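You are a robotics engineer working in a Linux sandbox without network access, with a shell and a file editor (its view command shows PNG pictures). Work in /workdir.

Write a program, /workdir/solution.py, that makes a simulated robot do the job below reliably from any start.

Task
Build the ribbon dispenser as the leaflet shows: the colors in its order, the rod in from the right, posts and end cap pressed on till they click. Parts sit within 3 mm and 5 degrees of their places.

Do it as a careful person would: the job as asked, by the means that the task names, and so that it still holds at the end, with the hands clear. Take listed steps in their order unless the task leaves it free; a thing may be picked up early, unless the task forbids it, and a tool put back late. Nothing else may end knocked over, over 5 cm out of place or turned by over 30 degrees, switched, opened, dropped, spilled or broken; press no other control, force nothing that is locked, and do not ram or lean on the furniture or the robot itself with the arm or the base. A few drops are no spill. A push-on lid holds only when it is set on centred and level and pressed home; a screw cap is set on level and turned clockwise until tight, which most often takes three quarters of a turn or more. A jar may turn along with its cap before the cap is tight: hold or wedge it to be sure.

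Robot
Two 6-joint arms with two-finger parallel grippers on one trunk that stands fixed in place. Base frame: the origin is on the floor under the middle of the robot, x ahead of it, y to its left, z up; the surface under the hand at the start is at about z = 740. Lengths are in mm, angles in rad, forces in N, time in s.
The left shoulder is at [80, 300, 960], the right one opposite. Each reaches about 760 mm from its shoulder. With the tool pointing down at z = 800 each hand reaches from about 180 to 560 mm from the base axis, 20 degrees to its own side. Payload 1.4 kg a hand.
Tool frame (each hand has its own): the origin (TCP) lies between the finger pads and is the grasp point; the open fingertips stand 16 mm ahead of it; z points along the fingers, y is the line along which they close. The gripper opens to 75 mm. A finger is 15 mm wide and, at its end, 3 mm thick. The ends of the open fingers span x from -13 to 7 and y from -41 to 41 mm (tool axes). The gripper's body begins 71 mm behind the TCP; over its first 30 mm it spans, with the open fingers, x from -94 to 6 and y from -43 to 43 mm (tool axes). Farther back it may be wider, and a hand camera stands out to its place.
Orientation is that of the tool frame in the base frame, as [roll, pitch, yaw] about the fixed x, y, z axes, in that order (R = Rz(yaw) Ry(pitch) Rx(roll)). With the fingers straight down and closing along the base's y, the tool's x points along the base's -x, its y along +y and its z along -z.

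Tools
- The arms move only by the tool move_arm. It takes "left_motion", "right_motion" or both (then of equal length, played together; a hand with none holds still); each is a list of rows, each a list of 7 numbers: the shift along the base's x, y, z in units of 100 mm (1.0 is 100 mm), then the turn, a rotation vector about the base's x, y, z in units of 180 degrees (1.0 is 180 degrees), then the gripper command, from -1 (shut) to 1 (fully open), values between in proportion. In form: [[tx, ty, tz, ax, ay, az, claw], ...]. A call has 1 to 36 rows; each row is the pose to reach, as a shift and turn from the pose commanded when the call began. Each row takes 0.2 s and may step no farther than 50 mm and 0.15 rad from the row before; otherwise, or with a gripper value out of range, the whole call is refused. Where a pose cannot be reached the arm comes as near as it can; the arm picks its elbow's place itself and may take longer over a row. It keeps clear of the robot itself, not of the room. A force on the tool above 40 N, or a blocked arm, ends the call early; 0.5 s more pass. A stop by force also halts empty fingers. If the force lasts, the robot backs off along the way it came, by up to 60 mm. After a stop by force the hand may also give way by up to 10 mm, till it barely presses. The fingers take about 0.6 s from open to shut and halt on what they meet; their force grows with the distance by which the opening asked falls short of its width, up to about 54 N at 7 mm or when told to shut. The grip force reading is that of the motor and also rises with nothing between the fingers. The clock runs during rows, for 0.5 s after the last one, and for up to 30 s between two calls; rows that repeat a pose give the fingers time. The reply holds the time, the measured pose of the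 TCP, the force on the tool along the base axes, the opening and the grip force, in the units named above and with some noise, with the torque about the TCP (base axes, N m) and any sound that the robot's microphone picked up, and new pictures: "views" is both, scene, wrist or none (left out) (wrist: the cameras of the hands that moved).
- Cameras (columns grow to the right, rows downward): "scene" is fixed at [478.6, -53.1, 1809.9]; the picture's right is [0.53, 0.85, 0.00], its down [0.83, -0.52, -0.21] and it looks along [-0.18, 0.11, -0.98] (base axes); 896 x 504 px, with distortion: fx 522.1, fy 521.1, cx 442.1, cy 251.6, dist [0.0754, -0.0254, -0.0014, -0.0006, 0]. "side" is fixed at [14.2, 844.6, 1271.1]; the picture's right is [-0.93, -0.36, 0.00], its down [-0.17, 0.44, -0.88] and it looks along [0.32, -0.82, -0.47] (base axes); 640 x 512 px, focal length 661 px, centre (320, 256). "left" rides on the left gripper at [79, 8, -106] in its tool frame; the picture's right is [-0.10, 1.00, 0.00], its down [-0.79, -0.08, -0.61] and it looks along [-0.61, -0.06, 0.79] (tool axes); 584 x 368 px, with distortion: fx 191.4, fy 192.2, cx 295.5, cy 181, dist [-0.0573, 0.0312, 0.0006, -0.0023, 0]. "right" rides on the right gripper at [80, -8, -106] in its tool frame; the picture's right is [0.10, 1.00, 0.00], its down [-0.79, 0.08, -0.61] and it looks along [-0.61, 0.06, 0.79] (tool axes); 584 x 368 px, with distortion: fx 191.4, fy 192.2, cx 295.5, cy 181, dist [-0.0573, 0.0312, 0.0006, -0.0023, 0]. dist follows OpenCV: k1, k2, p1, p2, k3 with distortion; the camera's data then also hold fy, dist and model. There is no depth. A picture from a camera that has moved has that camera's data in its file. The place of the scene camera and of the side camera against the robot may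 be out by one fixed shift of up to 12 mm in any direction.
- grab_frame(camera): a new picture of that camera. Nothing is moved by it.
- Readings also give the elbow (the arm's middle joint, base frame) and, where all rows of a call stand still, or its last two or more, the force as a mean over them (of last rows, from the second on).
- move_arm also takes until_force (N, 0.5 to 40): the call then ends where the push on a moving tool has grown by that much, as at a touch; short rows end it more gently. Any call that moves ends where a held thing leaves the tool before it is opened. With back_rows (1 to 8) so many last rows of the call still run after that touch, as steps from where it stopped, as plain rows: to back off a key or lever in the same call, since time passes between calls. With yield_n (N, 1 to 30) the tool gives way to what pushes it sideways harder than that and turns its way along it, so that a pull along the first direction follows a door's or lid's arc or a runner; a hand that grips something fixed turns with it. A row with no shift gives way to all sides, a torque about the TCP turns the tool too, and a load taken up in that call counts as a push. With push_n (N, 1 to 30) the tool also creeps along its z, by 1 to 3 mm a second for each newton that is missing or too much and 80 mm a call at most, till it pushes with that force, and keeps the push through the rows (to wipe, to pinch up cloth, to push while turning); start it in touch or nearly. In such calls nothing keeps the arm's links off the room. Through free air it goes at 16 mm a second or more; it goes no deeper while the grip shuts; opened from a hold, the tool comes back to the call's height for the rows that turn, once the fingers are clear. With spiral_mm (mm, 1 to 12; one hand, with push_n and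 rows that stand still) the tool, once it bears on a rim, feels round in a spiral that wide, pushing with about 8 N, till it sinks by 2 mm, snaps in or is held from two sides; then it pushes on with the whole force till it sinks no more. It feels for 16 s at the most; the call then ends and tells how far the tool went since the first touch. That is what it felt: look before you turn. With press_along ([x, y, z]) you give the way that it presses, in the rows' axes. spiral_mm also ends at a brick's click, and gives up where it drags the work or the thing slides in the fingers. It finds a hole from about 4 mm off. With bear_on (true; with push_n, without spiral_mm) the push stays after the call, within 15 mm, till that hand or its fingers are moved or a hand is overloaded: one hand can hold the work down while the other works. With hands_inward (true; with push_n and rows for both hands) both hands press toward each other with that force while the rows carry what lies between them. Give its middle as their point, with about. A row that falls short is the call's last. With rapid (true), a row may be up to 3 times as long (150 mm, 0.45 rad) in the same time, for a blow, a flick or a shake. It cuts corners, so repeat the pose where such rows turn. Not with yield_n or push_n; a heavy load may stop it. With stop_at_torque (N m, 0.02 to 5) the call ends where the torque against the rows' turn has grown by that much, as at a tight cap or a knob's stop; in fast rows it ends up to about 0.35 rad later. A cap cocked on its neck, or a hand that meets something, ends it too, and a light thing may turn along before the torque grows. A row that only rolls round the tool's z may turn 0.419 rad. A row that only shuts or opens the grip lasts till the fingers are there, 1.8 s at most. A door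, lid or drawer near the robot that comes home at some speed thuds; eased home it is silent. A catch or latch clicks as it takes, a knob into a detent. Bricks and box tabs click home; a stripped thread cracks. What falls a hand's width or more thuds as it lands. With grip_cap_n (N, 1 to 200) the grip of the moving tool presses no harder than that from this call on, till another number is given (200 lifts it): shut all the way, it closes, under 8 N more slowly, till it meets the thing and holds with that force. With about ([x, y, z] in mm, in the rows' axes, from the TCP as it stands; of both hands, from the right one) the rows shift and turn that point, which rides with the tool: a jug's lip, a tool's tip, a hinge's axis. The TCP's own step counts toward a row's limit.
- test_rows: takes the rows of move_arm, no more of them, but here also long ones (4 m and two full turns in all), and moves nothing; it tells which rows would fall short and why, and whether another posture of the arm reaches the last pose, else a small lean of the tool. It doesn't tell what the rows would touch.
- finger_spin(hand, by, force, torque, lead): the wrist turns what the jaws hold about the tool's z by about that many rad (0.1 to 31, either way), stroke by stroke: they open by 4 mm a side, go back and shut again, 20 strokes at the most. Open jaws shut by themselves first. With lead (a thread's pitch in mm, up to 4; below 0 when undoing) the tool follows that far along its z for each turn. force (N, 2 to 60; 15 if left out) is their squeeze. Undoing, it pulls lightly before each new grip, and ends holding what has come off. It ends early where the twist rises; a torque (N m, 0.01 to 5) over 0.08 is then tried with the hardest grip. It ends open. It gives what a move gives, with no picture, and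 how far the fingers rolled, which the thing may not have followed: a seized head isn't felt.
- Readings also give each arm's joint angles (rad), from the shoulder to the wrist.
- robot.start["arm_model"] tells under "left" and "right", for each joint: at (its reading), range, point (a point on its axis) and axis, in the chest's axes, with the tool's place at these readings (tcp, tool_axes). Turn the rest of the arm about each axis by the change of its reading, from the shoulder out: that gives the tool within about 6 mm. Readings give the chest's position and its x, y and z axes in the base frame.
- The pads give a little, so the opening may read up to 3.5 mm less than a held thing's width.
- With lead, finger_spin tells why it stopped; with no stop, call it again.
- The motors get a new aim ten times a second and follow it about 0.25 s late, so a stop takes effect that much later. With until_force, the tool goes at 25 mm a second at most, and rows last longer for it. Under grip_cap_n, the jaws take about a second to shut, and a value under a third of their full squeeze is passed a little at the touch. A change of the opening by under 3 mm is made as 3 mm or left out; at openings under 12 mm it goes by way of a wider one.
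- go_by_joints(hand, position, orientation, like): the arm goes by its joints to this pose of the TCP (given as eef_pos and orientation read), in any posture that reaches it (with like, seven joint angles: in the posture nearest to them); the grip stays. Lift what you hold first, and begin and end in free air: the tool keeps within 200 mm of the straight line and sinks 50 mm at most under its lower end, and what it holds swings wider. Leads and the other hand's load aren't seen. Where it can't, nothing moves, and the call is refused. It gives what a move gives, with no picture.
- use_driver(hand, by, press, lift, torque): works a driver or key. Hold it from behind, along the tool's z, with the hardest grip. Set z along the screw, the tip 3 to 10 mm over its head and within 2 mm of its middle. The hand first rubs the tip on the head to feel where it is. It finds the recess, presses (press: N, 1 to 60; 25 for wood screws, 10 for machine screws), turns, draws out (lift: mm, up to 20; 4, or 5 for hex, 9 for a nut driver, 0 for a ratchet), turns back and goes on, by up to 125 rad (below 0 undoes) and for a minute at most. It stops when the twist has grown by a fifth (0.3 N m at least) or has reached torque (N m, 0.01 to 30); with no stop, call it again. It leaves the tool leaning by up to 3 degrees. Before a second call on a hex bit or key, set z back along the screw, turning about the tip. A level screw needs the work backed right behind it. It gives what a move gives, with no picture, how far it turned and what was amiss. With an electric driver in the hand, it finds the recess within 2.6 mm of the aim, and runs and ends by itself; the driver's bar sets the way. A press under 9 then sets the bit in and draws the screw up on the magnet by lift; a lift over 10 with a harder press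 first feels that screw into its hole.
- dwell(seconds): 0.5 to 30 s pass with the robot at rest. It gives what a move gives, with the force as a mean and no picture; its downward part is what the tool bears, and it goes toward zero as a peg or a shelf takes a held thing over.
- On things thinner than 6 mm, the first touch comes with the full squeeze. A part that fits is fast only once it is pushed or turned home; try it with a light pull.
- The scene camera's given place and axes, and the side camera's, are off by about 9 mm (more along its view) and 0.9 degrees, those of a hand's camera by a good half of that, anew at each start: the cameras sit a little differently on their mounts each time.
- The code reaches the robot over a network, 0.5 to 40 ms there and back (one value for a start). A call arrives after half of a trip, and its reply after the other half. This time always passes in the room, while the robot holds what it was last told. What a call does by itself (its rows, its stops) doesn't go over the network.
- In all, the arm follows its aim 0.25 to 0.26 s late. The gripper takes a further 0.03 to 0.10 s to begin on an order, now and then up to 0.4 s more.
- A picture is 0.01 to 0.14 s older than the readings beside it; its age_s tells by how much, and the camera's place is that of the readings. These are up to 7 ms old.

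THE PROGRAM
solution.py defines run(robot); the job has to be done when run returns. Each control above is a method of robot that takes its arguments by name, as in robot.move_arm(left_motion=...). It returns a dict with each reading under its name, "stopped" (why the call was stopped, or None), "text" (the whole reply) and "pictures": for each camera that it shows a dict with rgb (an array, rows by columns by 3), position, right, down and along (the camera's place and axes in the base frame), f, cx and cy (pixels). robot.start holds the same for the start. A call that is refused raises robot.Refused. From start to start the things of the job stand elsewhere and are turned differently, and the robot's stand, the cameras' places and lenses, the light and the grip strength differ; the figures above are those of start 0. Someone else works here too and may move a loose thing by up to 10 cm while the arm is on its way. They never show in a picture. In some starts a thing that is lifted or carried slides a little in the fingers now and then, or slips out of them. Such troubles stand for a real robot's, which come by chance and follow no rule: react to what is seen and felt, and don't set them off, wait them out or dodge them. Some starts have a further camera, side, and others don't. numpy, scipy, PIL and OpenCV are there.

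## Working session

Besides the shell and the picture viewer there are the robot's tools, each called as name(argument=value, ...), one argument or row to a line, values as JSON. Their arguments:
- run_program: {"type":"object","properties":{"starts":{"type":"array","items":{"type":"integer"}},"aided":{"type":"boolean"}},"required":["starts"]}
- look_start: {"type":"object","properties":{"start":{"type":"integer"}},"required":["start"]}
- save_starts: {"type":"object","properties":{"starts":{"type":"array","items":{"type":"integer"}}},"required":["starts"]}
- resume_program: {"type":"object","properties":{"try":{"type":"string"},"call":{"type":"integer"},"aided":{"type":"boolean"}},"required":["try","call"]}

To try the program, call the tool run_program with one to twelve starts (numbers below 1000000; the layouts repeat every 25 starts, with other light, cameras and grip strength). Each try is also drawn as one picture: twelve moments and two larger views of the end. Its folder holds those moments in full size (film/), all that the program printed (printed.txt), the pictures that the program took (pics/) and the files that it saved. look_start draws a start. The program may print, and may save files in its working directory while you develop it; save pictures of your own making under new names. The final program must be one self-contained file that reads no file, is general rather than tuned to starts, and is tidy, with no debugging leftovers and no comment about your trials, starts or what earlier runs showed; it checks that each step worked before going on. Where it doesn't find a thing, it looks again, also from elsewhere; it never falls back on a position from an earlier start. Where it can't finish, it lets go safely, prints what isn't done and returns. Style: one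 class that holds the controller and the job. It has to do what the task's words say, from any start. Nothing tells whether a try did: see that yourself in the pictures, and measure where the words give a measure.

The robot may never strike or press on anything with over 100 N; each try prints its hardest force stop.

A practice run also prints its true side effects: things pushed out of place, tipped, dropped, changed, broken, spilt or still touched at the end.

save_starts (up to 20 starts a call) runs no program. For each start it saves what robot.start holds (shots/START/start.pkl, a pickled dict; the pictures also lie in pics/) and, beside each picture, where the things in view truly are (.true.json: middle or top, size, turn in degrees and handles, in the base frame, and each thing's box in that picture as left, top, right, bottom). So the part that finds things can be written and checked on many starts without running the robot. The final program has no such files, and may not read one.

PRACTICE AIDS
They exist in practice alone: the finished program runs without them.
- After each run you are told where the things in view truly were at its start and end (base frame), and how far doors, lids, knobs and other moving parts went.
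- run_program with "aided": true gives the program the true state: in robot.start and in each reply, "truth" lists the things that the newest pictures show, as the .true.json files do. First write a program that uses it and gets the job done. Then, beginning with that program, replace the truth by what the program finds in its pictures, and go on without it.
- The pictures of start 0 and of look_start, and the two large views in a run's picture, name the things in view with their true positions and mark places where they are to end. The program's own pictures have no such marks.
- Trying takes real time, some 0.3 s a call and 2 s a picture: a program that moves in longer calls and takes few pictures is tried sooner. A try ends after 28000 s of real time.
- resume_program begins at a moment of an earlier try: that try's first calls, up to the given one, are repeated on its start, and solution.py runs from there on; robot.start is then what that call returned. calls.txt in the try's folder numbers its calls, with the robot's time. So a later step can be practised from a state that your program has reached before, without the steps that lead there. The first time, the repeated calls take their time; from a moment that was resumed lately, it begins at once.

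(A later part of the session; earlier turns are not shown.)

```bash
cd /workdir && cat src/a_geo.py src/b_arm.py src/b_shapes.py
```

```text
import contextlib
import functools
import itertools

import cv2
import numpy as np
from scipy.linalg import block_diag
from scipy.spatial import ConvexHull, cKDTree
from scipy.spatial.transform import Rotation

DEG = np.pi / 180
EX, EY, EZ = np.eye(3)
TABLE = 740.0


# ---------------------------------------------------------------- rigid motions

def unit(v):
    v = np.asarray(v, float)
    return v / np.maximum(np.linalg.norm(v, axis=-1, keepdims=True), 1e-12)


def rot(v):
    """The rotation matrix of a rotation vector."""
    return cv2.Rodrigues(np.asarray(v, float))[0]


def rotvec(R):
    return Rotation.from_matrix(R).as_rotvec()


def frame(p=(0, 0, 0), R=None):
    M = np.eye(4)
    M[:3, 3] = p
    if R is not None:
        M[:3, :3] = R
    return M


def flat(p, yaw):
    return frame(p, rot(EZ * yaw))


def inv(M):
    return frame(-M[:3, :3].T @ M[:3, 3], M[:3, :3].T)


def apply(M, P):
    return np.asarray(P, float) @ M[:3, :3].T + M[:3, 3]


def apply_all(frames, P):
    return P @ frames[:, :3, :3].transpose(0, 2, 1) + frames[:, None, :3, 3]


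def nudge(d):
    """The motion of six numbers: a shift and a rotation vector."""
    return frame(d[:3], rot(d[3:]))


def gap(A, B):
    """The six numbers that lead from frame A to frame B, in A's axes."""
    D = inv(A) @ B
    return np.r_[D[:3, 3], rotvec(D[:3, :3])]


def adjoint(M):
    """Takes a small motion in the axes of frame M to the same motion about the origin."""
    A = np.zeros((6, 6))
    A[:3, :3] = A[3:, 3:] = M[:3, :3]
    A[:3, 3:] = np.cross(M[:3, 3], M[:3, :3].T).T
    return A


def shifted(M, d):
    """One frame or an array of them, shifted by d."""
    M = M.copy()
    M[..., :3, 3] += d
    return M


def turn_onto(a, b):
    """The least rotation that takes direction a to direction b."""
    return rot(unit(np.cross(a, b)) * np.arctan2(np.linalg.norm(np.cross(a, b)), np.dot(a, b)))


def grid(*axes):
    """All combinations of the values along some axes, one to a row."""
    return np.array(list(itertools.product(*axes)), float)


def spaced(first, last, pitch):
    return np.linspace(first, last, int(np.ceil(abs(last - first) / pitch)) + 1)


def yaw_of(M):
    return np.arctan2(M[1, 0], M[0, 0])


def wrap(a):
    return (a + np.pi) % (2 * np.pi) - np.pi


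def squared(R):
    u, _, v = np.linalg.svd(R)
    return u @ v


def sigma(shift, turn):
    """Standard deviations of a pose from millimetres and degrees."""
    return np.r_[np.broadcast_to(shift, 3), np.broadcast_to(turn, 3) * DEG].astype(float)


# ---------------------------------------------------------------- the arms

UPPER_ARM, FOREARM, WRIST = 264.0, (245.0, 60.0), 74.0
ELBOW_STRAIGHT = np.arctan2(FOREARM[1], FOREARM[0])
TOOL_FROM_WRIST = np.array([44.0, 0.0, 166.3])
TOOL_AHEAD = np.array([[0, 0, 1.0], [0, 1, 0], [-1, 0, 0]])
TOOL_DOWN = np.diag([-1.0, 1, -1])
STAND_OFF = frame((0, 0, -70))
JOINT_LOW = np.array([-2.58, -1.535, 0.035, -1.535, -1.535, -2.059])
JOINT_HIGH = np.array([2.58, 2.059, 3.054, 1.535, 1.535, 2.059])
HAND_FIELD = np.array([1.4, 0.88])
JOINT_STIFFNESS = np.array([80.0, 80.0, 80.0, 10.0, 10.0, 10.0])


def chain(side, q):
    """The tool's frame, and each joint's point and axis. q is as `joints` gives it; side is 1 (left) or -1."""
    R, p = rot(EZ * q[0]), np.array([60.0, 300.0 * side, 960.0])
    points, axes = [p], [EZ]
    links = ((20, 0, 0), (0, 0, UPPER_ARM), (FOREARM[0], 0, FOREARM[1]), (WRIST, 0, 0), (0, 0, 0))
    for link, axis, angle in zip(links, (EY, EY, EY, EZ, EX), (q[1], q[2] - np.pi / 2, q[3], q[4], q[5])):
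        p = p + R @ link
        points.append(p)
        axes.append(R @ axis)
        R = R @ rot(axis * angle)
    R = R @ TOOL_AHEAD
    return frame(p + R @ TOOL_FROM_WRIST, R), np.array(points), np.array(axes)


def joints(side, M):
    """Joint angles (elbow up) for one tool frame or an array of them."""
    w = M[..., :3, 3] - M[..., :3, :3] @ TOOL_FROM_WRIST - (60.0, 300.0 * side, 960.0)
    swing = np.arctan2(w[..., 1], w[..., 0])
    c, s = np.cos(swing)[..., None], np.sin(swing)[..., None]
    x, y, z = np.moveaxis(M[..., :3, :3] @ TOOL_AHEAD.T, -2, 0)
    ahead, across = c * x + s * y, c * y - s * x
    pitch = np.arctan2(-z[..., 0], ahead[..., 0])
    bend, roll = np.arcsin(np.clip(across[..., 0], -1, 1)), np.arctan2(-across[..., 2], across[..., 1])
    out, up = np.hypot(w[..., 0], w[..., 1]) - 20 - WRIST * np.cos(pitch), w[..., 2] + WRIST * np.sin(pitch)
    span, fore = np.hypot(out, up), np.hypot(*FOREARM)
    fold = np.arccos(np.clip((span ** 2 - UPPER_ARM ** 2 - fore ** 2) / (2 * UPPER_ARM * fore), -1, 1))
    shoulder = np.arctan2(out, up) - np.arctan2(fore * np.sin(fold), UPPER_ARM + fore * np.cos(fold))
    elbow = fold + ELBOW_STRAIGHT
    return np.stack([swing, shoulder, elbow, pitch - shoulder - elbow + np.pi / 2, bend, roll], -1)


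def gravity_torques(side, q):
    """The torque of the arm's own weight on each joint, in N m."""
    M, p, axes = chain(side, q)
    middles = np.array([(p[1] + p[2]) / 2, (p[2] + p[3]) / 2, p[3], apply(M, (-44, 0, -110))])
    masses = np.array([1.2, 1.0, 0.4, 1.0]) * (np.arange(6)[:, None] <= (1, 2, 2, 5))
    lever = np.einsum("jk,jkc->jc", masses, middles - p[:, None])
    return 0.00981 * (lever[:, 0] * axes[:, 1] - lever[:, 1] * axes[:, 0])


def hand_axes(yaw, lean=0.0, toward=None):
    """Fingers down with the camera looking toward `yaw`, then leaning by `lean` toward the bearing `toward`."""
    toward = yaw if toward is None else toward
    return rot(lean * np.array([np.sin(toward), -np.cos(toward), 0])) @ rot(EZ * yaw) @ TOOL_DOWN


# ---------------------------------------------------------------- the look of things

# Per material: log brightness, log red/green and log blue/green against the table, and their spreads.
MATERIALS = {
    "table": (0.00, 0.00, 0.00, 0.15, 0.015),
    "felt": (-0.50, -0.20, -0.05, 0.15, 0.025),
    "wood": (-0.24, 0.19, -0.25, 0.15, 0.035),
    "holder": (-0.62, 0.16, -0.23, 0.30, 0.06),
    "slot": (-1.37, 0.27, -0.34, 0.30, 0.10),
    "white": (0.13, -0.01, 0.03, 0.13, 0.025),
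    "card": (0.00, 0.01, -0.03, 0.15, 0.035),
    "pink": (-0.42, 0.49, 0.24, 0.18, 0.05),
    "green": (-0.41, -0.55, -0.24, 0.18, 0.08),
    "yellow": (-0.13, 0.18, -0.88, 0.15, 0.10),
    "purple": (-0.78, 0.27, 0.61, 0.18, 0.06),
    "walnut": (-1.05, 0.21, -0.14, 0.22, 0.06),
    "brass": (-0.47, 0.13, -0.68, 0.35, 0.22),
    "steel": (-0.45, -0.04, 0.04, 0.25, 0.04),
    "bore": (-1.30, 0.05, -0.05, 0.55, 0.20),
    "hand": (-0.95, -0.01, 0.03, 0.25, 0.05),
    "unknown": (0.00, 0.00, 0.00, 99.0, 99.0),
}
MATERIAL = {name: i for i, name in enumerate(MATERIALS)}
TINT = np.array([m[:3] for m in MATERIALS.values()])
TINT_SPREAD = np.array([(m[3], m[4], m[4]) for m in MATERIALS.values()])
TO_TINT = np.array([[0, 1, 0], [1, -1, 0], [0, -1, 1]], float)


class Solid:
    """A convex piece of a thing; `trust` weighs its edges in a fit. A slim piece that mirrors the room has a `core` line and a `girth`."""

    def __init__(self, points, material, trust=1.0):
        self.core, self.girth = None, 0.0
        points = np.asarray(points, float)
        hull = ConvexHull(points)
        _, first, face = np.unique(np.round(hull.equations, 4) + 0.0, axis=0, return_index=True, return_inverse=True)
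        face = face.ravel()
        self.normals, self.offsets = hull.equations[first, :3], -hull.equations[first, 3]
        edges = [(s[(k + 1) % 3], s[(k + 2) % 3], face[i], face[j])
                 for i, s in enumerate(hull.simplices) for k, j in enumerate(hull.neighbors[i])
                 if i < j and face[i] != face[j]]
        a, b, self.face_a, self.face_b = np.array(edges).T
        self.ends = np.stack([points[a], points[b]], 1)
        self.sharp = np.sum(self.normals[self.face_a] * self.normals[self.face_b], 1) < 0.8
        self.points = points[hull.vertices]
        self.middle = (points.min(0) + points.max(0)) / 2
        self.radius = np.linalg.norm(points - self.middle, axis=1).max()
        self.material, self.trust = MATERIAL[material], trust


def box(x, y, z, material, trust=1.0):
    return Solid(list(itertools.product(x, y, z)), material, trust)


def about(middle, size):
    return middle - size / 2, middle + size / 2


def lathe(profile, material, at=(0, 0, 0), axis=2, trust=1.0, sides=24):
    """A turned piece from (place along the axis, radius) pairs."""
    a = (np.arange(sides) + 0.5) * 2 * np.pi / sides
    grow = 2 / (1 + np.cos(np.pi / sides))
    rings = np.concatenate([np.c_[grow * r * np.cos(a), grow * r * np.sin(a), np.full(sides, z)] for z, r in profile])
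    return Solid(np.roll(rings, axis + 1, 1) + at, material, trust)


def prism(x, outline, material, trust=1.0):
    return Solid([(u, y, z) for u in x for y, z in outline], material, trust)


# The base: x runs to the dispenser's right, y to its back, z up from the table.
BASE_HALF, BASE_TOP = (108.0, 68.0), 26.0
SLOT_X, SLOT_Y, SLOT_FLOOR = 42.0 * np.arange(-2, 3), 20.0, 14.0
BAY_X = (SLOT_X[1:] + SLOT_X[:-1]) / 2
PEG_X, PEG_Y, PEG_TOP = (-84.0, 84.0), -48.0, 36.0
REST_Z = 54.0
# Parts have their middle as origin. The axis of a divider, spool, rod or cap is its x, that of a post its z.
DIVIDER_HALF, DIVIDER_HOLE = (3.0, 35.0, 31.0), 10.5
SPOOL_R, SPOOL_HALF = 28.0, 15.0
ROD_HALF, ROD_R, HEAD_R, HEAD_FROM = 105.0, 3.0, 11.0, 89.0
CAP_HALF, CAP_R = 11.0, 11.0
POST_HALF, POST_R, POST_BEVEL, POST_SHOULDER = 15.0, 8.0, 3.8, 5.0
BAR_HALF = (98.0, 9.0, 4.5)
BOARD_HALF, BOARD_TOP, BENCH_HALF = (130.0, 110.0), 8.0, 700.0
RACK_X, RACK_Y = 46.0 * np.arange(-2, 3), -55.0
NEST_X, NEST_Y, NEST_Z = 64.0 * np.arange(-1.5, 2), 61.3, 36.0
ROD_REST, BAR_REST, CAP_REST = (0.0, 71.3, 24.0), (0.0, 5.3, 20.5), (75.0, -70.4, 19.0)
STUD_X, STUD_Y = (-80.0, -10.0), -70.0
# The leaflet: its printed areas (left, right, bottom, top, darkness), and each bay's spool in its two largest drawings.
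SHEET_HALF, SHEET_HEIGHT, SHEET_LEAN = 210.0, 297.0, 60 * DEG
SHEET_PRINT = ((-200, 66, 276, 294, 0.4), (-198, -135, 172, 205, 0.6), (-112, -52, 168, 212, 0.25), (-35, 30, 170, 212, 0.35),
               (48, 108, 172, 210, 0.25), (142, 198, 162, 222, 0.35), (-197, -133, 35, 75, 0.25), (-114, -50, 35, 75, 0.35),
               (-32, 68, 42, 98, 0.75), (87, 195, 29, 99, 0.8))
SHEET_SPOOLS = (((108, 74), (-6.5, 90.5)), ((130, 74), (11.5, 85.5)), ((151, 74), (28.5, 80.5)), ((172.5, 74), (45.5, 76)))
RIBBONS = ("green", "pink", "purple", "yellow")
# A finger from its tip back: the tool's z, the span in x, and its faces' distances from the pad's plane.
FINGER = ((15.5, -1.5, 4.3, 0, 2.6), (10, -6.5, 5.5, 0, 3.4), (-5, -20, 5.6, 0, 6.1), (-18, -31, 6.2, 0.6, 8.6),
          (-32, -44, 6.2, 1.2, 15), (-45, -60, 6.2, 1.3, 20.4), (-56, -100, 6.2, 1.3, 26), (-70, -100, 6.2, 1.3, 28))
HAND_BALLS = np.array([(x, side * y, z, r) for side in (-1, 1) for x, y, z, r in (
    (-5, 20, 0, 24), (-22, 28, -38, 30), (-72, 24, -76, 38), (-16, 24, -80, 38), (-44, 0, -130, 36), (-44, 0, -168, 44),
    (35, 4, -120, 18), (87, 8, -117, 22))], float)


def base_shape():
    solids = [box(about(0, 2 * BASE_HALF[0]), about(0, 2 * BASE_HALF[1]), (0, BASE_TOP), "wood")]
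    solids += [box(about(x, 6.8), about(SLOT_Y, 71.0), (BASE_TOP - 1, BASE_TOP + 0.05), "slot") for x in SLOT_X]
    wedge = ((11, BASE_TOP), (23, BASE_TOP), (23, BASE_TOP + 8.5))
    solids += [prism(about(x, 35.0), [(SLOT_Y + s * y, z) for y, z in wedge], "wood", 0.0) for x in BAY_X for s in (-1, 1)]
    solids += [lathe([(BASE_TOP, 2.8), (PEG_TOP - 1, 2.8), (PEG_TOP, 1.8)], "brass", (x, PEG_Y, 0), sides=12) for x in PEG_X]
    return solids


def divider_shape():
    t, w, h = DIVIDER_HALF
    corner = [(s * (w - 12 + 12 * np.cos(a)), h - 12 + 12 * np.sin(a)) for s in (-1, 1) for a in np.linspace(0, np.pi / 2, 5)]
    return [prism((-t, t), corner + [(-w, -h), (w, -h)], "white"),
            lathe([(-t - 0.05, 4.8), (t + 0.05, 4.8)], "bore", (0, 0, DIVIDER_HOLE), 0, 0.5, 12)]


def spool_shape(colour):
    w = SPOOL_HALF
    return [lathe([(-w + 1.6, SPOOL_R - 1.4), (w - 1.6, SPOOL_R - 1.4)], colour, axis=0, sides=36),
            lathe([(-w, SPOOL_R), (-w + 1.6, SPOOL_R)], "card", axis=0, sides=36),
            lathe([(w - 1.6, SPOOL_R), (w, SPOOL_R)], "card", axis=0, sides=36),
            lathe([(-w - 0.05, 7.2), (w + 0.05, 7.2)], "bore", axis=0)]


def rod_shape():
    shaft = lathe([(-ROD_HALF, 0.9), (-ROD_HALF + 6, ROD_R), (HEAD_FROM, ROD_R)], "steel", axis=0)
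    shaft.core, shaft.girth = np.array([[(-ROD_HALF + 4, 0, 0), (HEAD_FROM - 3, 0, 0)]]), ROD_R
    return [shaft, lathe([(HEAD_FROM, HEAD_R), (ROD_HALF, HEAD_R)], "steel", axis=0)]


def cap_shape():
    return [lathe([(-CAP_HALF, 8.1), (-CAP_HALF + 3.8, CAP_R), (CAP_HALF, CAP_R)], "walnut", axis=0),
            lathe([(0, 4.3), (CAP_HALF + 0.05, 4.3)], "bore", axis=0, trust=0.3)]


def post_shape():
    return [lathe([(-POST_HALF, POST_R), (POST_BEVEL, POST_R)], "brass"),
            lathe([(POST_BEVEL, 3.0), (POST_HALF - 4, 3.0), (POST_HALF, 1.2)], "brass", sides=12),
            lathe([(-POST_HALF - 0.05, 4.3), (0, 4.3)], "bore", trust=0.3, sides=12)]


def bar_shape():
    x, y, z = BAR_HALF
    return [box((-x, x), (-y, y), (-z, z), "walnut")] + [
        lathe([(-z - 0.05, 3.5), (z + 0.05, 3.5)], "bore", (u, 0, 0), trust=0.5, sides=12) for u in PEG_X]


def plate():
    return box(about(0, 2 * BOARD_HALF[0]), about(0, 2 * BOARD_HALF[1]), (0, BOARD_TOP), "felt")


def spool_board_shape():
    solids = [plate()]
    solids += [box(about(x + s * 6.6, 6.0), about(RACK_Y, 70.0), (BOARD_TOP, 20), "holder", 0.5) for x in RACK_X for s in (-1, 1)]
    solids += [box(about(x, 36.0), about(NEST_Y + s * 18.0, 9.0), (BOARD_TOP, 17), "holder", 0.0) for x in NEST_X for s in (-1, 1)]
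    return solids


def rod_board_shape():
    solids = [plate()]
    solids += [box(about(x, 10.0), about(BAR_REST[1], 40.0), (BOARD_TOP, 16), "holder", 0.5) for x in (-60, 60)]
    for x in (-70, 50):
        solids.append(box(about(x, 10.0), about(ROD_REST[1], 40.0), (BOARD_TOP, 20), "holder", 0.5))
        solids += [box(about(x, 10.0), about(ROD_REST[1] + s * 7.8, 8.8), (20, 25), "holder", 0.5) for s in (-1, 1)]
    solids += [box(about(CAP_REST[0], 30.0), about(STUD_Y + s * 12.0, 6.0), (BOARD_TOP, 13), "holder", 0.5) for s in (-1, 1)]
    solids += [lathe([(BOARD_TOP, 2.3), (16, 2.3)], "holder", (x, STUD_Y, 0), trust=0.5, sides=12) for x in STUD_X]
    return solids


def on_sheet(u, v):
    """The point of the leaning leaflet that lies u to the right of its middle and v up from its foot."""
    return np.stack(np.broadcast_arrays(u, v * np.cos(SHEET_LEAN), v * np.sin(SHEET_LEAN)), -1)


def leaflet_shape():
    marks = np.linspace(-3, SHEET_HEIGHT + 10, 13)
    return [Solid([on_sheet(u, v) + (0, y, 0) for u, v, y in grid((-SHEET_HALF - 5, SHEET_HALF + 5), band, (0, 5))], "unknown", 0.0)
            for band in zip(marks, marks[1:])]


def trunk_shape():
    return [box((-100, 166), (-440, 440), (780, 860), "unknown", 0.0)] + [
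        lathe([(860, 55.0), (1020, 55.0)], "unknown", (60, y, 0), trust=0.0, sides=12) for y in (-300, 300)]


def finger_shape(side):
    """A finger in the tool's axes, its pad at y = 0 and its back toward `side`."""
    return [Solid([(x, side * y, level[0]) for level in pair for x in level[1:3] for y in level[3:]], "hand", float(pair[1][0] > -50))
            for pair in zip(FINGER, FINGER[1:])]


def palm_shape():
    return [box((-94, 6), (-48, 48), (-101, -60), "hand", 0.0),
            lathe([(-200, 32.0), (-101, 32.0)], "hand", (-44, 0, 0), trust=0.0, sides=12)]
```

```bash
cd /workdir && cat src/c_view.py src/c_wfind.py
```

```text
# ---------------------------------------------------------------- pictures

class Picture:
    """One picture with its lens, its camera and the hands that may show in it. `pose` is the camera's frame as the robot gave it."""

    def __init__(self, data, camera=None, hands=()):
        self.rgb, self.camera, self.hands = np.asarray(data["rgb"], np.float32), camera, list(hands)
        self.focal = np.array([data["f"], data.get("fy", data["f"])], float)
        self.centre = np.array([data["cx"], data["cy"]], float) - 0.5
        self.lens = np.array(data.get("dist", np.zeros(5)), float)
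        self.size, self.tint = np.array(self.rgb.shape[1::-1]), None
        self.pose = frame(data["position"], squared(np.array([data["right"], data["down"], data["along"]]).T))
        corners = self.rays(np.array([(0, 0), (1, 0), (0, 1), (1, 1)]) * self.size)
        self.field = (corners[:, :2] / corners[:, 2:]).max(0), (corners[:, :2] / corners[:, 2:]).min(0)

    def freeze(self):
        """Keep the camera and the hands where they are now, so that the picture stays of use when the arms move on."""
        self.camera, *self.hands = (Body(body.name, body.solids, body.pose) for body in [self.camera] + self.hands)
        return self

    def bend(self, xy):
        k1, k2, p1, p2, k3 = self.lens
        x, y = xy[..., 0], xy[..., 1]
        r = x * x + y * y
        g = 1 + r * (k1 + r * (k2 + r * k3))
        return np.stack([x * g + 2 * p1 * x * y + p2 * (r + 2 * x * x), y * g + p1 * (r + 2 * y * y) + 2 * p2 * x * y], -1)

    def pixels(self, Q):
        """Pixels of points in the camera's frame; those out of its field are held near its rim."""
        xy = Q[..., :2] / np.maximum(Q[..., 2:], 1e-3)
        return self.bend(np.clip(xy, 1.25 * self.field[1], 1.25 * self.field[0])) * self.focal + self.centre

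    def rays(self, uv):
        """Unit rays through pixels, in the camera's frame."""
        aim = (np.asarray(uv, float) - self.centre) / self.focal
        xy = aim.copy()
        for _ in range(12):
            xy += 0.7 * (aim - self.bend(xy))
        return unit(np.concatenate([xy, np.ones_like(xy[..., :1])], -1))

    def project(self, points):
        """Pixels of points in the room."""
        return self.pixels(apply(inv(self.camera.pose), points))

    def trace(self, uv, bodies):
        """What shows at some pixels: their rays in the room's axes, and all that `cast` tells."""
        rays = self.rays(uv) @ self.camera.pose[:3, :3].T
        return rays, *cast(bodies, self.camera.place, rays)

    def extent(self, part):
        """A measure of how large a part shows."""
        points = apply(part.pose, part.points)
        return np.sum(self.inside(self.project(points)) / np.linalg.norm(points - self.camera.place, axis=1))

    def inside(self, uv, margin=2):
        return np.all((uv >= margin) & (uv <= self.size - 1 - margin), -1)

    def read(self, uv, image=None):
        """Colours at an array (n, m, 2) of pixels."""
        return cv2.remap(self.rgb if image is None else image, uv.astype(np.float32), None, cv2.INTER_LINEAR,
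                         borderMode=cv2.BORDER_REPLICATE)


class Body:
    """A thing, a hand or a camera. `local` is its frame in that of its parent; `glare` is by how much reflections shift its edges."""

    def __init__(self, name, solids=(), local=None, parent=None):
        self.name, self.solids, self.parent = name, list(solids), parent
        self.local = np.eye(4) if local is None else local
        self.state, self.lost, self.glare, self.plate = None, False, 0.0, False

    @property
    def pose(self):
        return self.local if self.parent is None else self.parent.pose @ self.local

    @property
    def place(self):
        return self.pose[:3, 3]

    def line(self):
        """The body and those that it rides on."""
        return [self] + ([] if self.parent is None else self.parent.line())

    def twists(self):
        """How each of the body's own unknowns moves it, as columns of twists about the origin."""
        return adjoint(self.pose)

    def correct(self, d):
        self.local = self.local @ nudge(d)


def cast(bodies, eye, rays):
    """What rays from one point meet first: distance, index of the body, material and the face's upward part."""
    with np.errstate(divide="ignore"):
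        depth = np.where(rays[:, 2] < 0, (TABLE - eye[2]) / rays[:, 2], np.inf)
    owner = np.full(len(rays), -1)
    material = np.where(np.isfinite(depth), MATERIAL["table"], MATERIAL["unknown"])
    upward = np.ones(len(rays))
    for index, body in enumerate(bodies):
        M = body.pose
        start, local = M[:3, :3].T @ (eye - M[:3, 3]), rays @ M[:3, :3]
        for solid in body.solids:
            to = solid.middle - start
            spare = to @ to - solid.radius ** 2
            near = np.flatnonzero(local @ to > np.sqrt(spare)) if spare > 0 else np.arange(len(rays))
            room = solid.offsets - solid.normals @ start
            front = np.flatnonzero(room < 0)
            if not len(near) or not len(front):
                continue
            slope = local[near] @ solid.normals.T
            enter = room[front] / np.minimum(slope[:, front], -1e-9)
            face, t = enter.argmax(1), enter.max(1)
            hit = (t < depth[near]) & np.all(slope * t[:, None] <= room + 1e-4, 1)
            where = near[hit]
            depth[where], owner[where], material[where] = t[hit], index, solid.material
            upward[where] = solid.normals[front[face[hit]]] @ M[2, :3]
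    return depth, owner, material, upward


def expected_tint(material, upward):
    """Mean and spread of the colour of faces; those that look sideways get less light."""
    tint, spread = TINT[material].copy(), TINT_SPREAD[material].copy()
    aside = np.clip(1 - upward, 0, 1.2)
    tint[:, 0] -= 0.5 * aside ** 1.3
    spread = np.hypot(spread, aside[:, None] * (0.2, 0.03, 0.04))
    return tint, spread


class Edges:
    """Points on the edges of bodies as a camera should see them, with the change of colour across each.

    Where the colours on the two sides are much alike, the edge is `vague`: any step in brightness will do.
    """

    def __init__(self, picture, bodies, scene, spacing=3.0):
        self.picture = picture
        to_eye = inv(picture.camera.pose)
        found = [self.outline(k, solid, to_eye @ body.pose, spacing) for k, body in enumerate(bodies) for solid in body.solids if solid.trust > 0]
        self.body, self.trust, self.girth, self.point, self.pixel, self.normal, far = (np.concatenate(part) for part in zip(*found))
        across = np.concatenate([self.pixel + s * self.normal for s in (0, -1.3, 1.3)])
        depth, owner, material, upward = (a.reshape(3, -1) for a in picture.trace(across, scene)[1:])
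        (tint_a, spread_a), (tint_b, spread_b) = (expected_tint(material[s], upward[s]) for s in (1, 2))
        step, variance = tint_b - tint_a, spread_a ** 2 + spread_b ** 2 + 0.015 ** 2
        contrast = np.sqrt(np.sum(step ** 2 / variance, 1))
        own, streak = np.array([scene.index(b) for b in bodies])[self.body], self.girth > 0
        self.girth *= picture.focal[0] / far
        self.vague, self.outward = (contrast < 2.5) | streak, ((owner[1] == own).astype(float) - (owner[2] == own)) * ~streak
        self.filter = np.where(self.vague[:, None], (2.0, 3.3, 1.4), (step / variance) @ TO_TINT / np.maximum(contrast, 1)[:, None] ** 2)
        self.trust *= np.where(streak, 1, np.clip(contrast / 4, 0.3, 1))
        clear = np.all((owner[1:] == own) | (depth[1:] > far - 3 - 0.03 * far), 0) & np.any(owner[1:] == own, 0) & (depth[0] > far - 0.6)
        marked = np.all(material[1:] != MATERIAL["unknown"], 0) & ((contrast > 1.3) | (material[1] != material[2]))
        self.keep(np.where(streak, owner[0] == own, clear & marked))

    def outline(self, k, solid, M, spacing):
        """Evenly spaced points on the outline and the creases of one solid, or on its core; its frame in the camera is M."""
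        front = solid.normals @ inv(M)[:3, 3] > solid.offsets
        a, b = front[solid.face_a], front[solid.face_b]
        ends = solid.core if solid.girth else solid.ends[(a != b) | (a & b & solid.sharp)]
        cuts = np.ceil(np.linalg.norm(ends[:, 1] - ends[:, 0], axis=1) / 8).astype(int)
        edge = np.repeat(np.arange(len(ends)), cuts)
        step = (ends[edge, 1] - ends[edge, 0]) / cuts[edge, None]
        begin = ends[edge, 0] + step * (np.arange(len(edge)) - (np.cumsum(cuts) - cuts)[edge])[:, None]
        near, far = (self.picture.pixels(apply(M, P)) for P in (begin, begin + step))
        length = np.linalg.norm(far - near, axis=1) * (self.picture.inside(near) | self.picture.inside(far))
        total = np.cumsum(length)
        marks = np.arange(spacing / 2, total[-1] if len(total) else 0, spacing)
        at = np.searchsorted(total, marks)
        point = begin[at] + step[at] * (1 - (total[at] - marks) / length[at])[:, None]
        seen = apply(M, point)
        pixel = self.picture.pixels(seen)
        along = unit(self.picture.pixels(apply(M, point + 0.02 * step[at])) - pixel)
        good = self.picture.inside(pixel, 4) & (seen[:, 2] > 15)
        n = good.sum()
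        return (np.full(n, k), np.full(n, float(solid.trust)), np.full(n, solid.girth), point[good], pixel[good],
                along[good] @ np.array([[0, 1.0], [-1, 0]]), np.linalg.norm(seen[good], axis=1))

    def keep(self, which):
        for name, value in list(vars(self).items()):
            if isinstance(value, np.ndarray):
                setattr(self, name, value[which])

    def search(self, reach, count=4):
        """The best steps of the right colour, or streaks, within `reach` pixels of each point: their offsets and worth."""
        end = np.ceil(reach + self.girth.max()) + 2
        s = np.arange(-end, end + 0.1, 0.5)
        line = self.pixel[:, None] + s[None, :, None] * self.normal[:, None]
        along = self.normal[:, None, ::-1] * (1, -1)
        colour = sum(self.picture.read(line + t * along) for t in (-1, 0, 1)) / 3 + 6
        s, mean = s[3:-3], (colour[:, 6:] + colour[:, :-6]) / 2
        wide = np.einsum("nsc,nc->ns", np.log(colour[:, 6:] / colour[:, :-6]), self.filter)
        slopes = np.array([np.einsum("nsc,nc->ns", (colour[:, 4 + i:len(s) + 4 + i] - colour[:, 2 + i:len(s) + 2 + i]) / mean, self.filter)
                           for i in (-1, 0, 1)])
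        sign = np.where(self.vague[:, None], np.sign(slopes[1]), 1)
        response, strength = slopes * sign, np.minimum(wide * sign, 2.5 * slopes[1] * sign)
        if (streak := self.girth > 0).any():
            window = np.maximum(1 - ((s[:, None] - s) / (self.girth[streak, None, None] + 1.5)) ** 2, 0)
            rise, fall = (np.einsum("nij,nj->ni", window, np.maximum(k * slopes[1, streak] - 0.1, 0)) for k in (1, -1))
            strength[streak] = 0.5 * rise * fall / (rise + fall + 1e-6)
            response[:, streak] = [np.roll(strength[streak], k, 1) for k in (1, 0, -1)]
        before, here, after = response
        peak = (here > before) & (here >= after) & self.picture.inside(line[:, 3:-3], 1)
        strength = np.where(peak, np.clip(strength, 0, 1), 0)
        fine = 0.25 * (before - after) / np.minimum(before - 2 * here + after, -1e-9)
        order = np.argsort(-strength * np.exp(-0.5 * (s / (2 * reach)) ** 2), 1)[:, :count]
        self.offset = np.take_along_axis(s + np.clip(fine, -0.25, 0.25), order, 1)
        self.worth = np.clip((np.take_along_axis(strength, order, 1) - 0.1 - 0.1 * self.vague[:, None]) / 0.45, 0, 1)

    def match(self, moved, width):
        """For points moved along their normals: the offset of the step that suits each best, and how well (0 to 1)."""
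        suit = self.worth * np.exp(-0.5 * ((self.offset - moved[:, None]) / width) ** 2)
        best = suit.argmax(1)[:, None]
        return np.take_along_axis(self.offset, best, 1)[:, 0], np.take_along_axis(suit, best, 1)[:, 0]


# ---------------------------------------------------------------- finding things by their colour

def tints(picture, scene):
    """A picture's log colours against those of the table in it."""
    if picture.tint is not None:
        return picture.tint
    logs = np.log(cv2.GaussianBlur(picture.rgb, (0, 0), 0.7) + 6) @ TO_TINT.T.astype(np.float32)
    uv = grid(*(np.arange(4, n - 4, 9) for n in picture.size)).astype(int)
    rays, depth, owner, _, _ = picture.trace(uv, scene)
    x, y, _ = (picture.camera.place + rays * np.minimum(depth, 1e4)[:, None]).T
    bare = (owner < 0) & (x > 250) & (x < 800) & (np.abs(y) < 560)
    sample = logs[uv[:, 1], uv[:, 0]][bare if bare.sum() > 20 else slice(None)][:1500]
    kin = np.exp(-0.5 * np.sum(((sample[:, None] - sample) / (0.25, 0.035, 0.035)) ** 2, 2))
    kin = kin[np.argmax(kin.sum(1) * np.exp(sample[:, 0]))]
    picture.tint = logs - kin @ sample / kin.sum()
    return picture.tint


def unlikeness(tint, material, upward=0.7):
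    """The squared distance of colours from that of a material, in spreads that allow for shade and cast."""
    mean, spread = expected_tint(np.atleast_1d(material), np.atleast_1d(upward))
    return np.sum(((tint - mean) / np.hypot(spread, (0.3, 0.035, 0.04))) ** 2, -1)


def colour_gain(picture, part, others):
    """How much better a part accounts for the colours within its outline than what lies behind it, in squares of 3 pixels."""
    uv = picture.project(apply(part.pose, part.points))
    pitch = max(np.sqrt(np.prod(np.ptp(uv, axis=0)) / 1200), 1.0)
    uv = grid(*(np.arange(low, high + 1, pitch) for low, high in zip(uv.min(0), uv.max(0))))
    uv = uv[picture.inside(uv)]
    if not len(uv):
        return 0.0
    tint = picture.read(uv[None], tints(picture, others))[0]
    _, far, _, *behind = picture.trace(uv, others)
    _, near, owner, *own = picture.trace(uv, [part])
    gain = np.minimum(unlikeness(tint, *behind), 10) - np.minimum(unlikeness(tint, *own), 10)
    return (gain - np.clip(gain, -1.3, 1.3))[(owner == 0) & (near < far)].sum() / 9 * (pitch / 3) ** 2


def coloured(picture, material, scene):
    """The pixels of a material's colour that the scene does not account for."""
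    tint = tints(picture, scene)
    misfit = unlikeness(tint, material)
    v, u = np.nonzero(misfit < 7)
    *_, behind, upward = picture.trace(np.c_[u, v], scene)
    mask = np.zeros(misfit.shape, np.uint8)
    mask[v, u] = (misfit[v, u] < unlikeness(tint[v, u], behind, upward) - 2) & (behind != MATERIAL["hand"])
    return cv2.morphologyEx(mask, cv2.MORPH_OPEN, np.ones((2, 2)))


def outlined(picture, scene):
    """The pixels on edges where the scene has a plain face."""
    light = cv2.GaussianBlur(tints(picture, scene)[..., 0], (0, 0), 0.7)
    slope = np.stack(np.gradient(light)[::-1], -1)
    v, u = np.nonzero(np.linalg.norm([slope, slope - cv2.GaussianBlur(slope, (0, 0), 4)], axis=-1).min(0) > 0.018)
    sides = [np.array(picture.trace(np.c_[u, v] + s * unit(slope[v, u]), scene)[2:]) for s in (-4, 0, 4)]
    mask = np.zeros(light.shape, np.uint8)
    mask[v, u] = np.all(np.ptp(sides, axis=0) < 0.1, 0) & (sides[1][1] < MATERIAL["hand"]) & (sides[1][2] > 0.9)
    return cv2.morphologyEx(mask, cv2.MORPH_OPEN, np.ones((2, 2)))


def patches(picture, material, scene):
    """Patches in which a thing of some material may lie, whole and cut down to what is over level ground: their rays and the height under them."""
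    masks = [(coloured(picture, material, scene), 3)]
    if material in (MATERIAL["white"], MATERIAL["steel"]):
        masks.append((outlined(picture, scene), 7))
    for mask, bridge in masks:
        v, u = np.nonzero(mask)
        rays, depth, *_ = picture.trace(np.c_[u, v], scene)
        x, y, z = (picture.camera.place + rays * np.minimum(depth, 1e4)[:, None]).T
        whole = np.full(len(z), np.inf)
        for top in (np.inf, TABLE + BOARD_TOP + 1):
            mask[v, u] = (x > 150) & (x < 950) & (np.abs(y) < 780) & (z < top)
            count, labels = cv2.connectedComponents(cv2.dilate(mask, np.ones((bridge, bridge))))
            label = (labels * mask)[v, u]
            sizes = np.bincount(label, minlength=count)
            for k in 1 + np.flatnonzero(sizes[1:] > 9):
                if sizes[k] < 0.85 * whole[label == k].max():
                    yield rays[label == k], np.percentile(z[label == k], 30)
            whole = sizes[label]


def hull(spots):
    return cv2.convexHull(spots.astype(np.float32))


def guesses(picture, part, scene):
    """Frames in which a part would fill the patches of its colour, the likeliest first."""
    outline = np.concatenate([s.points for s in part.solids if s.material == part.solids[0].material])
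    start, found = picture.camera.place, []
    for rays, floor in patches(picture, part.solids[0].material, scene):
        for stance in part.stances + (part.leans if part.stray else []):
            level = floor + np.mean(apply(stance, outline)[:, 2])
            spots = (start + rays * (level - start[2]) / rays[:, 2:])[:, :2]
            patch = hull(spots)
            middle, _, angle = cv2.minAreaRect(patch)
            for yaw in angle * DEG + part.bearings(stance):
                M = flat((*middle, floor), yaw)
                sight = apply(M @ stance, outline) - start
                shape = (start + sight * (level - start[2]) / sight[:, 2:])[:, :2]
                size = np.ptp(shape @ M[:2, :2], axis=0)
                low, high = np.percentile(spots @ M[:2, :2], (0.3, 99.7), 0) - np.percentile(shape @ M[:2, :2], (0, 100), 0)
                if np.all((high - low > -0.65 * size) & (high - low < 1.2 * size + 10)):
                    for d in grid(*[(a, b) if abs(b - a) > 10 + 0.05 * s else ((a + b) / 2,) for a, b, s in zip(low, high, size)]):
                        guess = hull(shape + M[:2, :2] @ d)
                        both = cv2.intersectConvexConvex(guess, patch)[0]
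                        found.append((both / (cv2.contourArea(guess) + cv2.contourArea(patch) - both), M @ frame((*d, 0)) @ stance))
    return [M for _, M in sorted(found, key=lambda guess: -guess[0])]


def ribbon_order(picture, scene, places):
    """The ribbon colour at each of four sets of points, or None where the picture leaves a doubt."""
    uv = picture.project(places)
    tint = picture.read(uv, tints(picture, scene))[..., 1:]
    hues = TINT[[MATERIAL[colour] for colour in RIBBONS], 1:]
    strength = np.minimum(np.linalg.norm(tint, axis=-1) / 0.3, 1) * picture.inside(uv)
    votes = np.mean(strength[..., None] * np.exp(8 * (unit(tint) @ unit(hues).T - 1)), 1)
    ranked = sorted((votes[range(4), order].sum(), order) for order in itertools.permutations(range(4)))
    return [RIBBONS[k] for k in ranked[-1][1]] if ranked[-1][0] - ranked[-2][0] > 0.25 else None


def find_leaflet(picture):
    """The frame in which the leaflet's print matches a picture best, and how well (0 to 1)."""
    best, score = np.array([650.0, 30.0, -np.pi / 2]), 0.0
    scale = picture.focal[0] / np.linalg.norm(picture.camera.place - (*best[:2], TABLE))
    light = np.log(picture.rgb.min(2) + 20)
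    dark = np.minimum(cv2.morphologyEx(light, cv2.MORPH_BLACKHAT, np.ones((int(75 * scale) | 1,) * 2)), 0.8)
    dark = np.maximum(dark - cv2.morphologyEx(dark, cv2.MORPH_OPEN, np.ones((int(25 * scale) | 1,) * 2)) / 2, 0)
    for pitch, steps in ((16.0, (15, 22, 6)), (10.0, (3, 3, 3)), (6.0, (3, 3, 3))):
        u, v = grid(spaced(-200, 200, pitch * 1.3), spaced(15, 290, pitch * 1.3)).T
        ink = sum(shade * np.clip(0.5 + np.minimum(u - a, b - u) / pitch, 0, 1) * np.clip(0.5 + np.minimum(v - c, d - v) / pitch, 0, 1)
                  for a, b, c, d, shade in SHEET_PRINT)
        step = np.array([pitch, pitch, pitch / 160]) * (pitch / 16)
        trials = best + grid(*(np.arange(-n, n + 1) for n in steps)) * step
        turned = np.exp(1j * trials[:, 2:]) * (on_sheet(u, v)[:, :2] @ (1, 1j)) + trials[:, :2] @ [[1], [1j]]
        points = np.stack(np.broadcast_arrays(turned.real, turned.imag, TABLE + on_sheet(u, v)[:, 2]), -1)
        uv = picture.project(points)
        seen, shade = picture.inside(uv), picture.read(uv, cv2.GaussianBlur(dark, (0, 0), 0.4 * pitch * scale))
        count = seen.sum(1, keepdims=True) + 1
        a, b = (seen * (w - np.sum(w * seen, 1, keepdims=True) / count) for w in (ink, shade))
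        match = np.sum(a * b, 1) / np.sqrt((np.sum(a * a, 1) + 0.5) * (np.sum(b * b, 1) + 0.5)) * seen.mean(1) ** 0.2
        best, score = trials[match.argmax()], match.max()
    return flat((*best[:2], TABLE), best[2]), score
```

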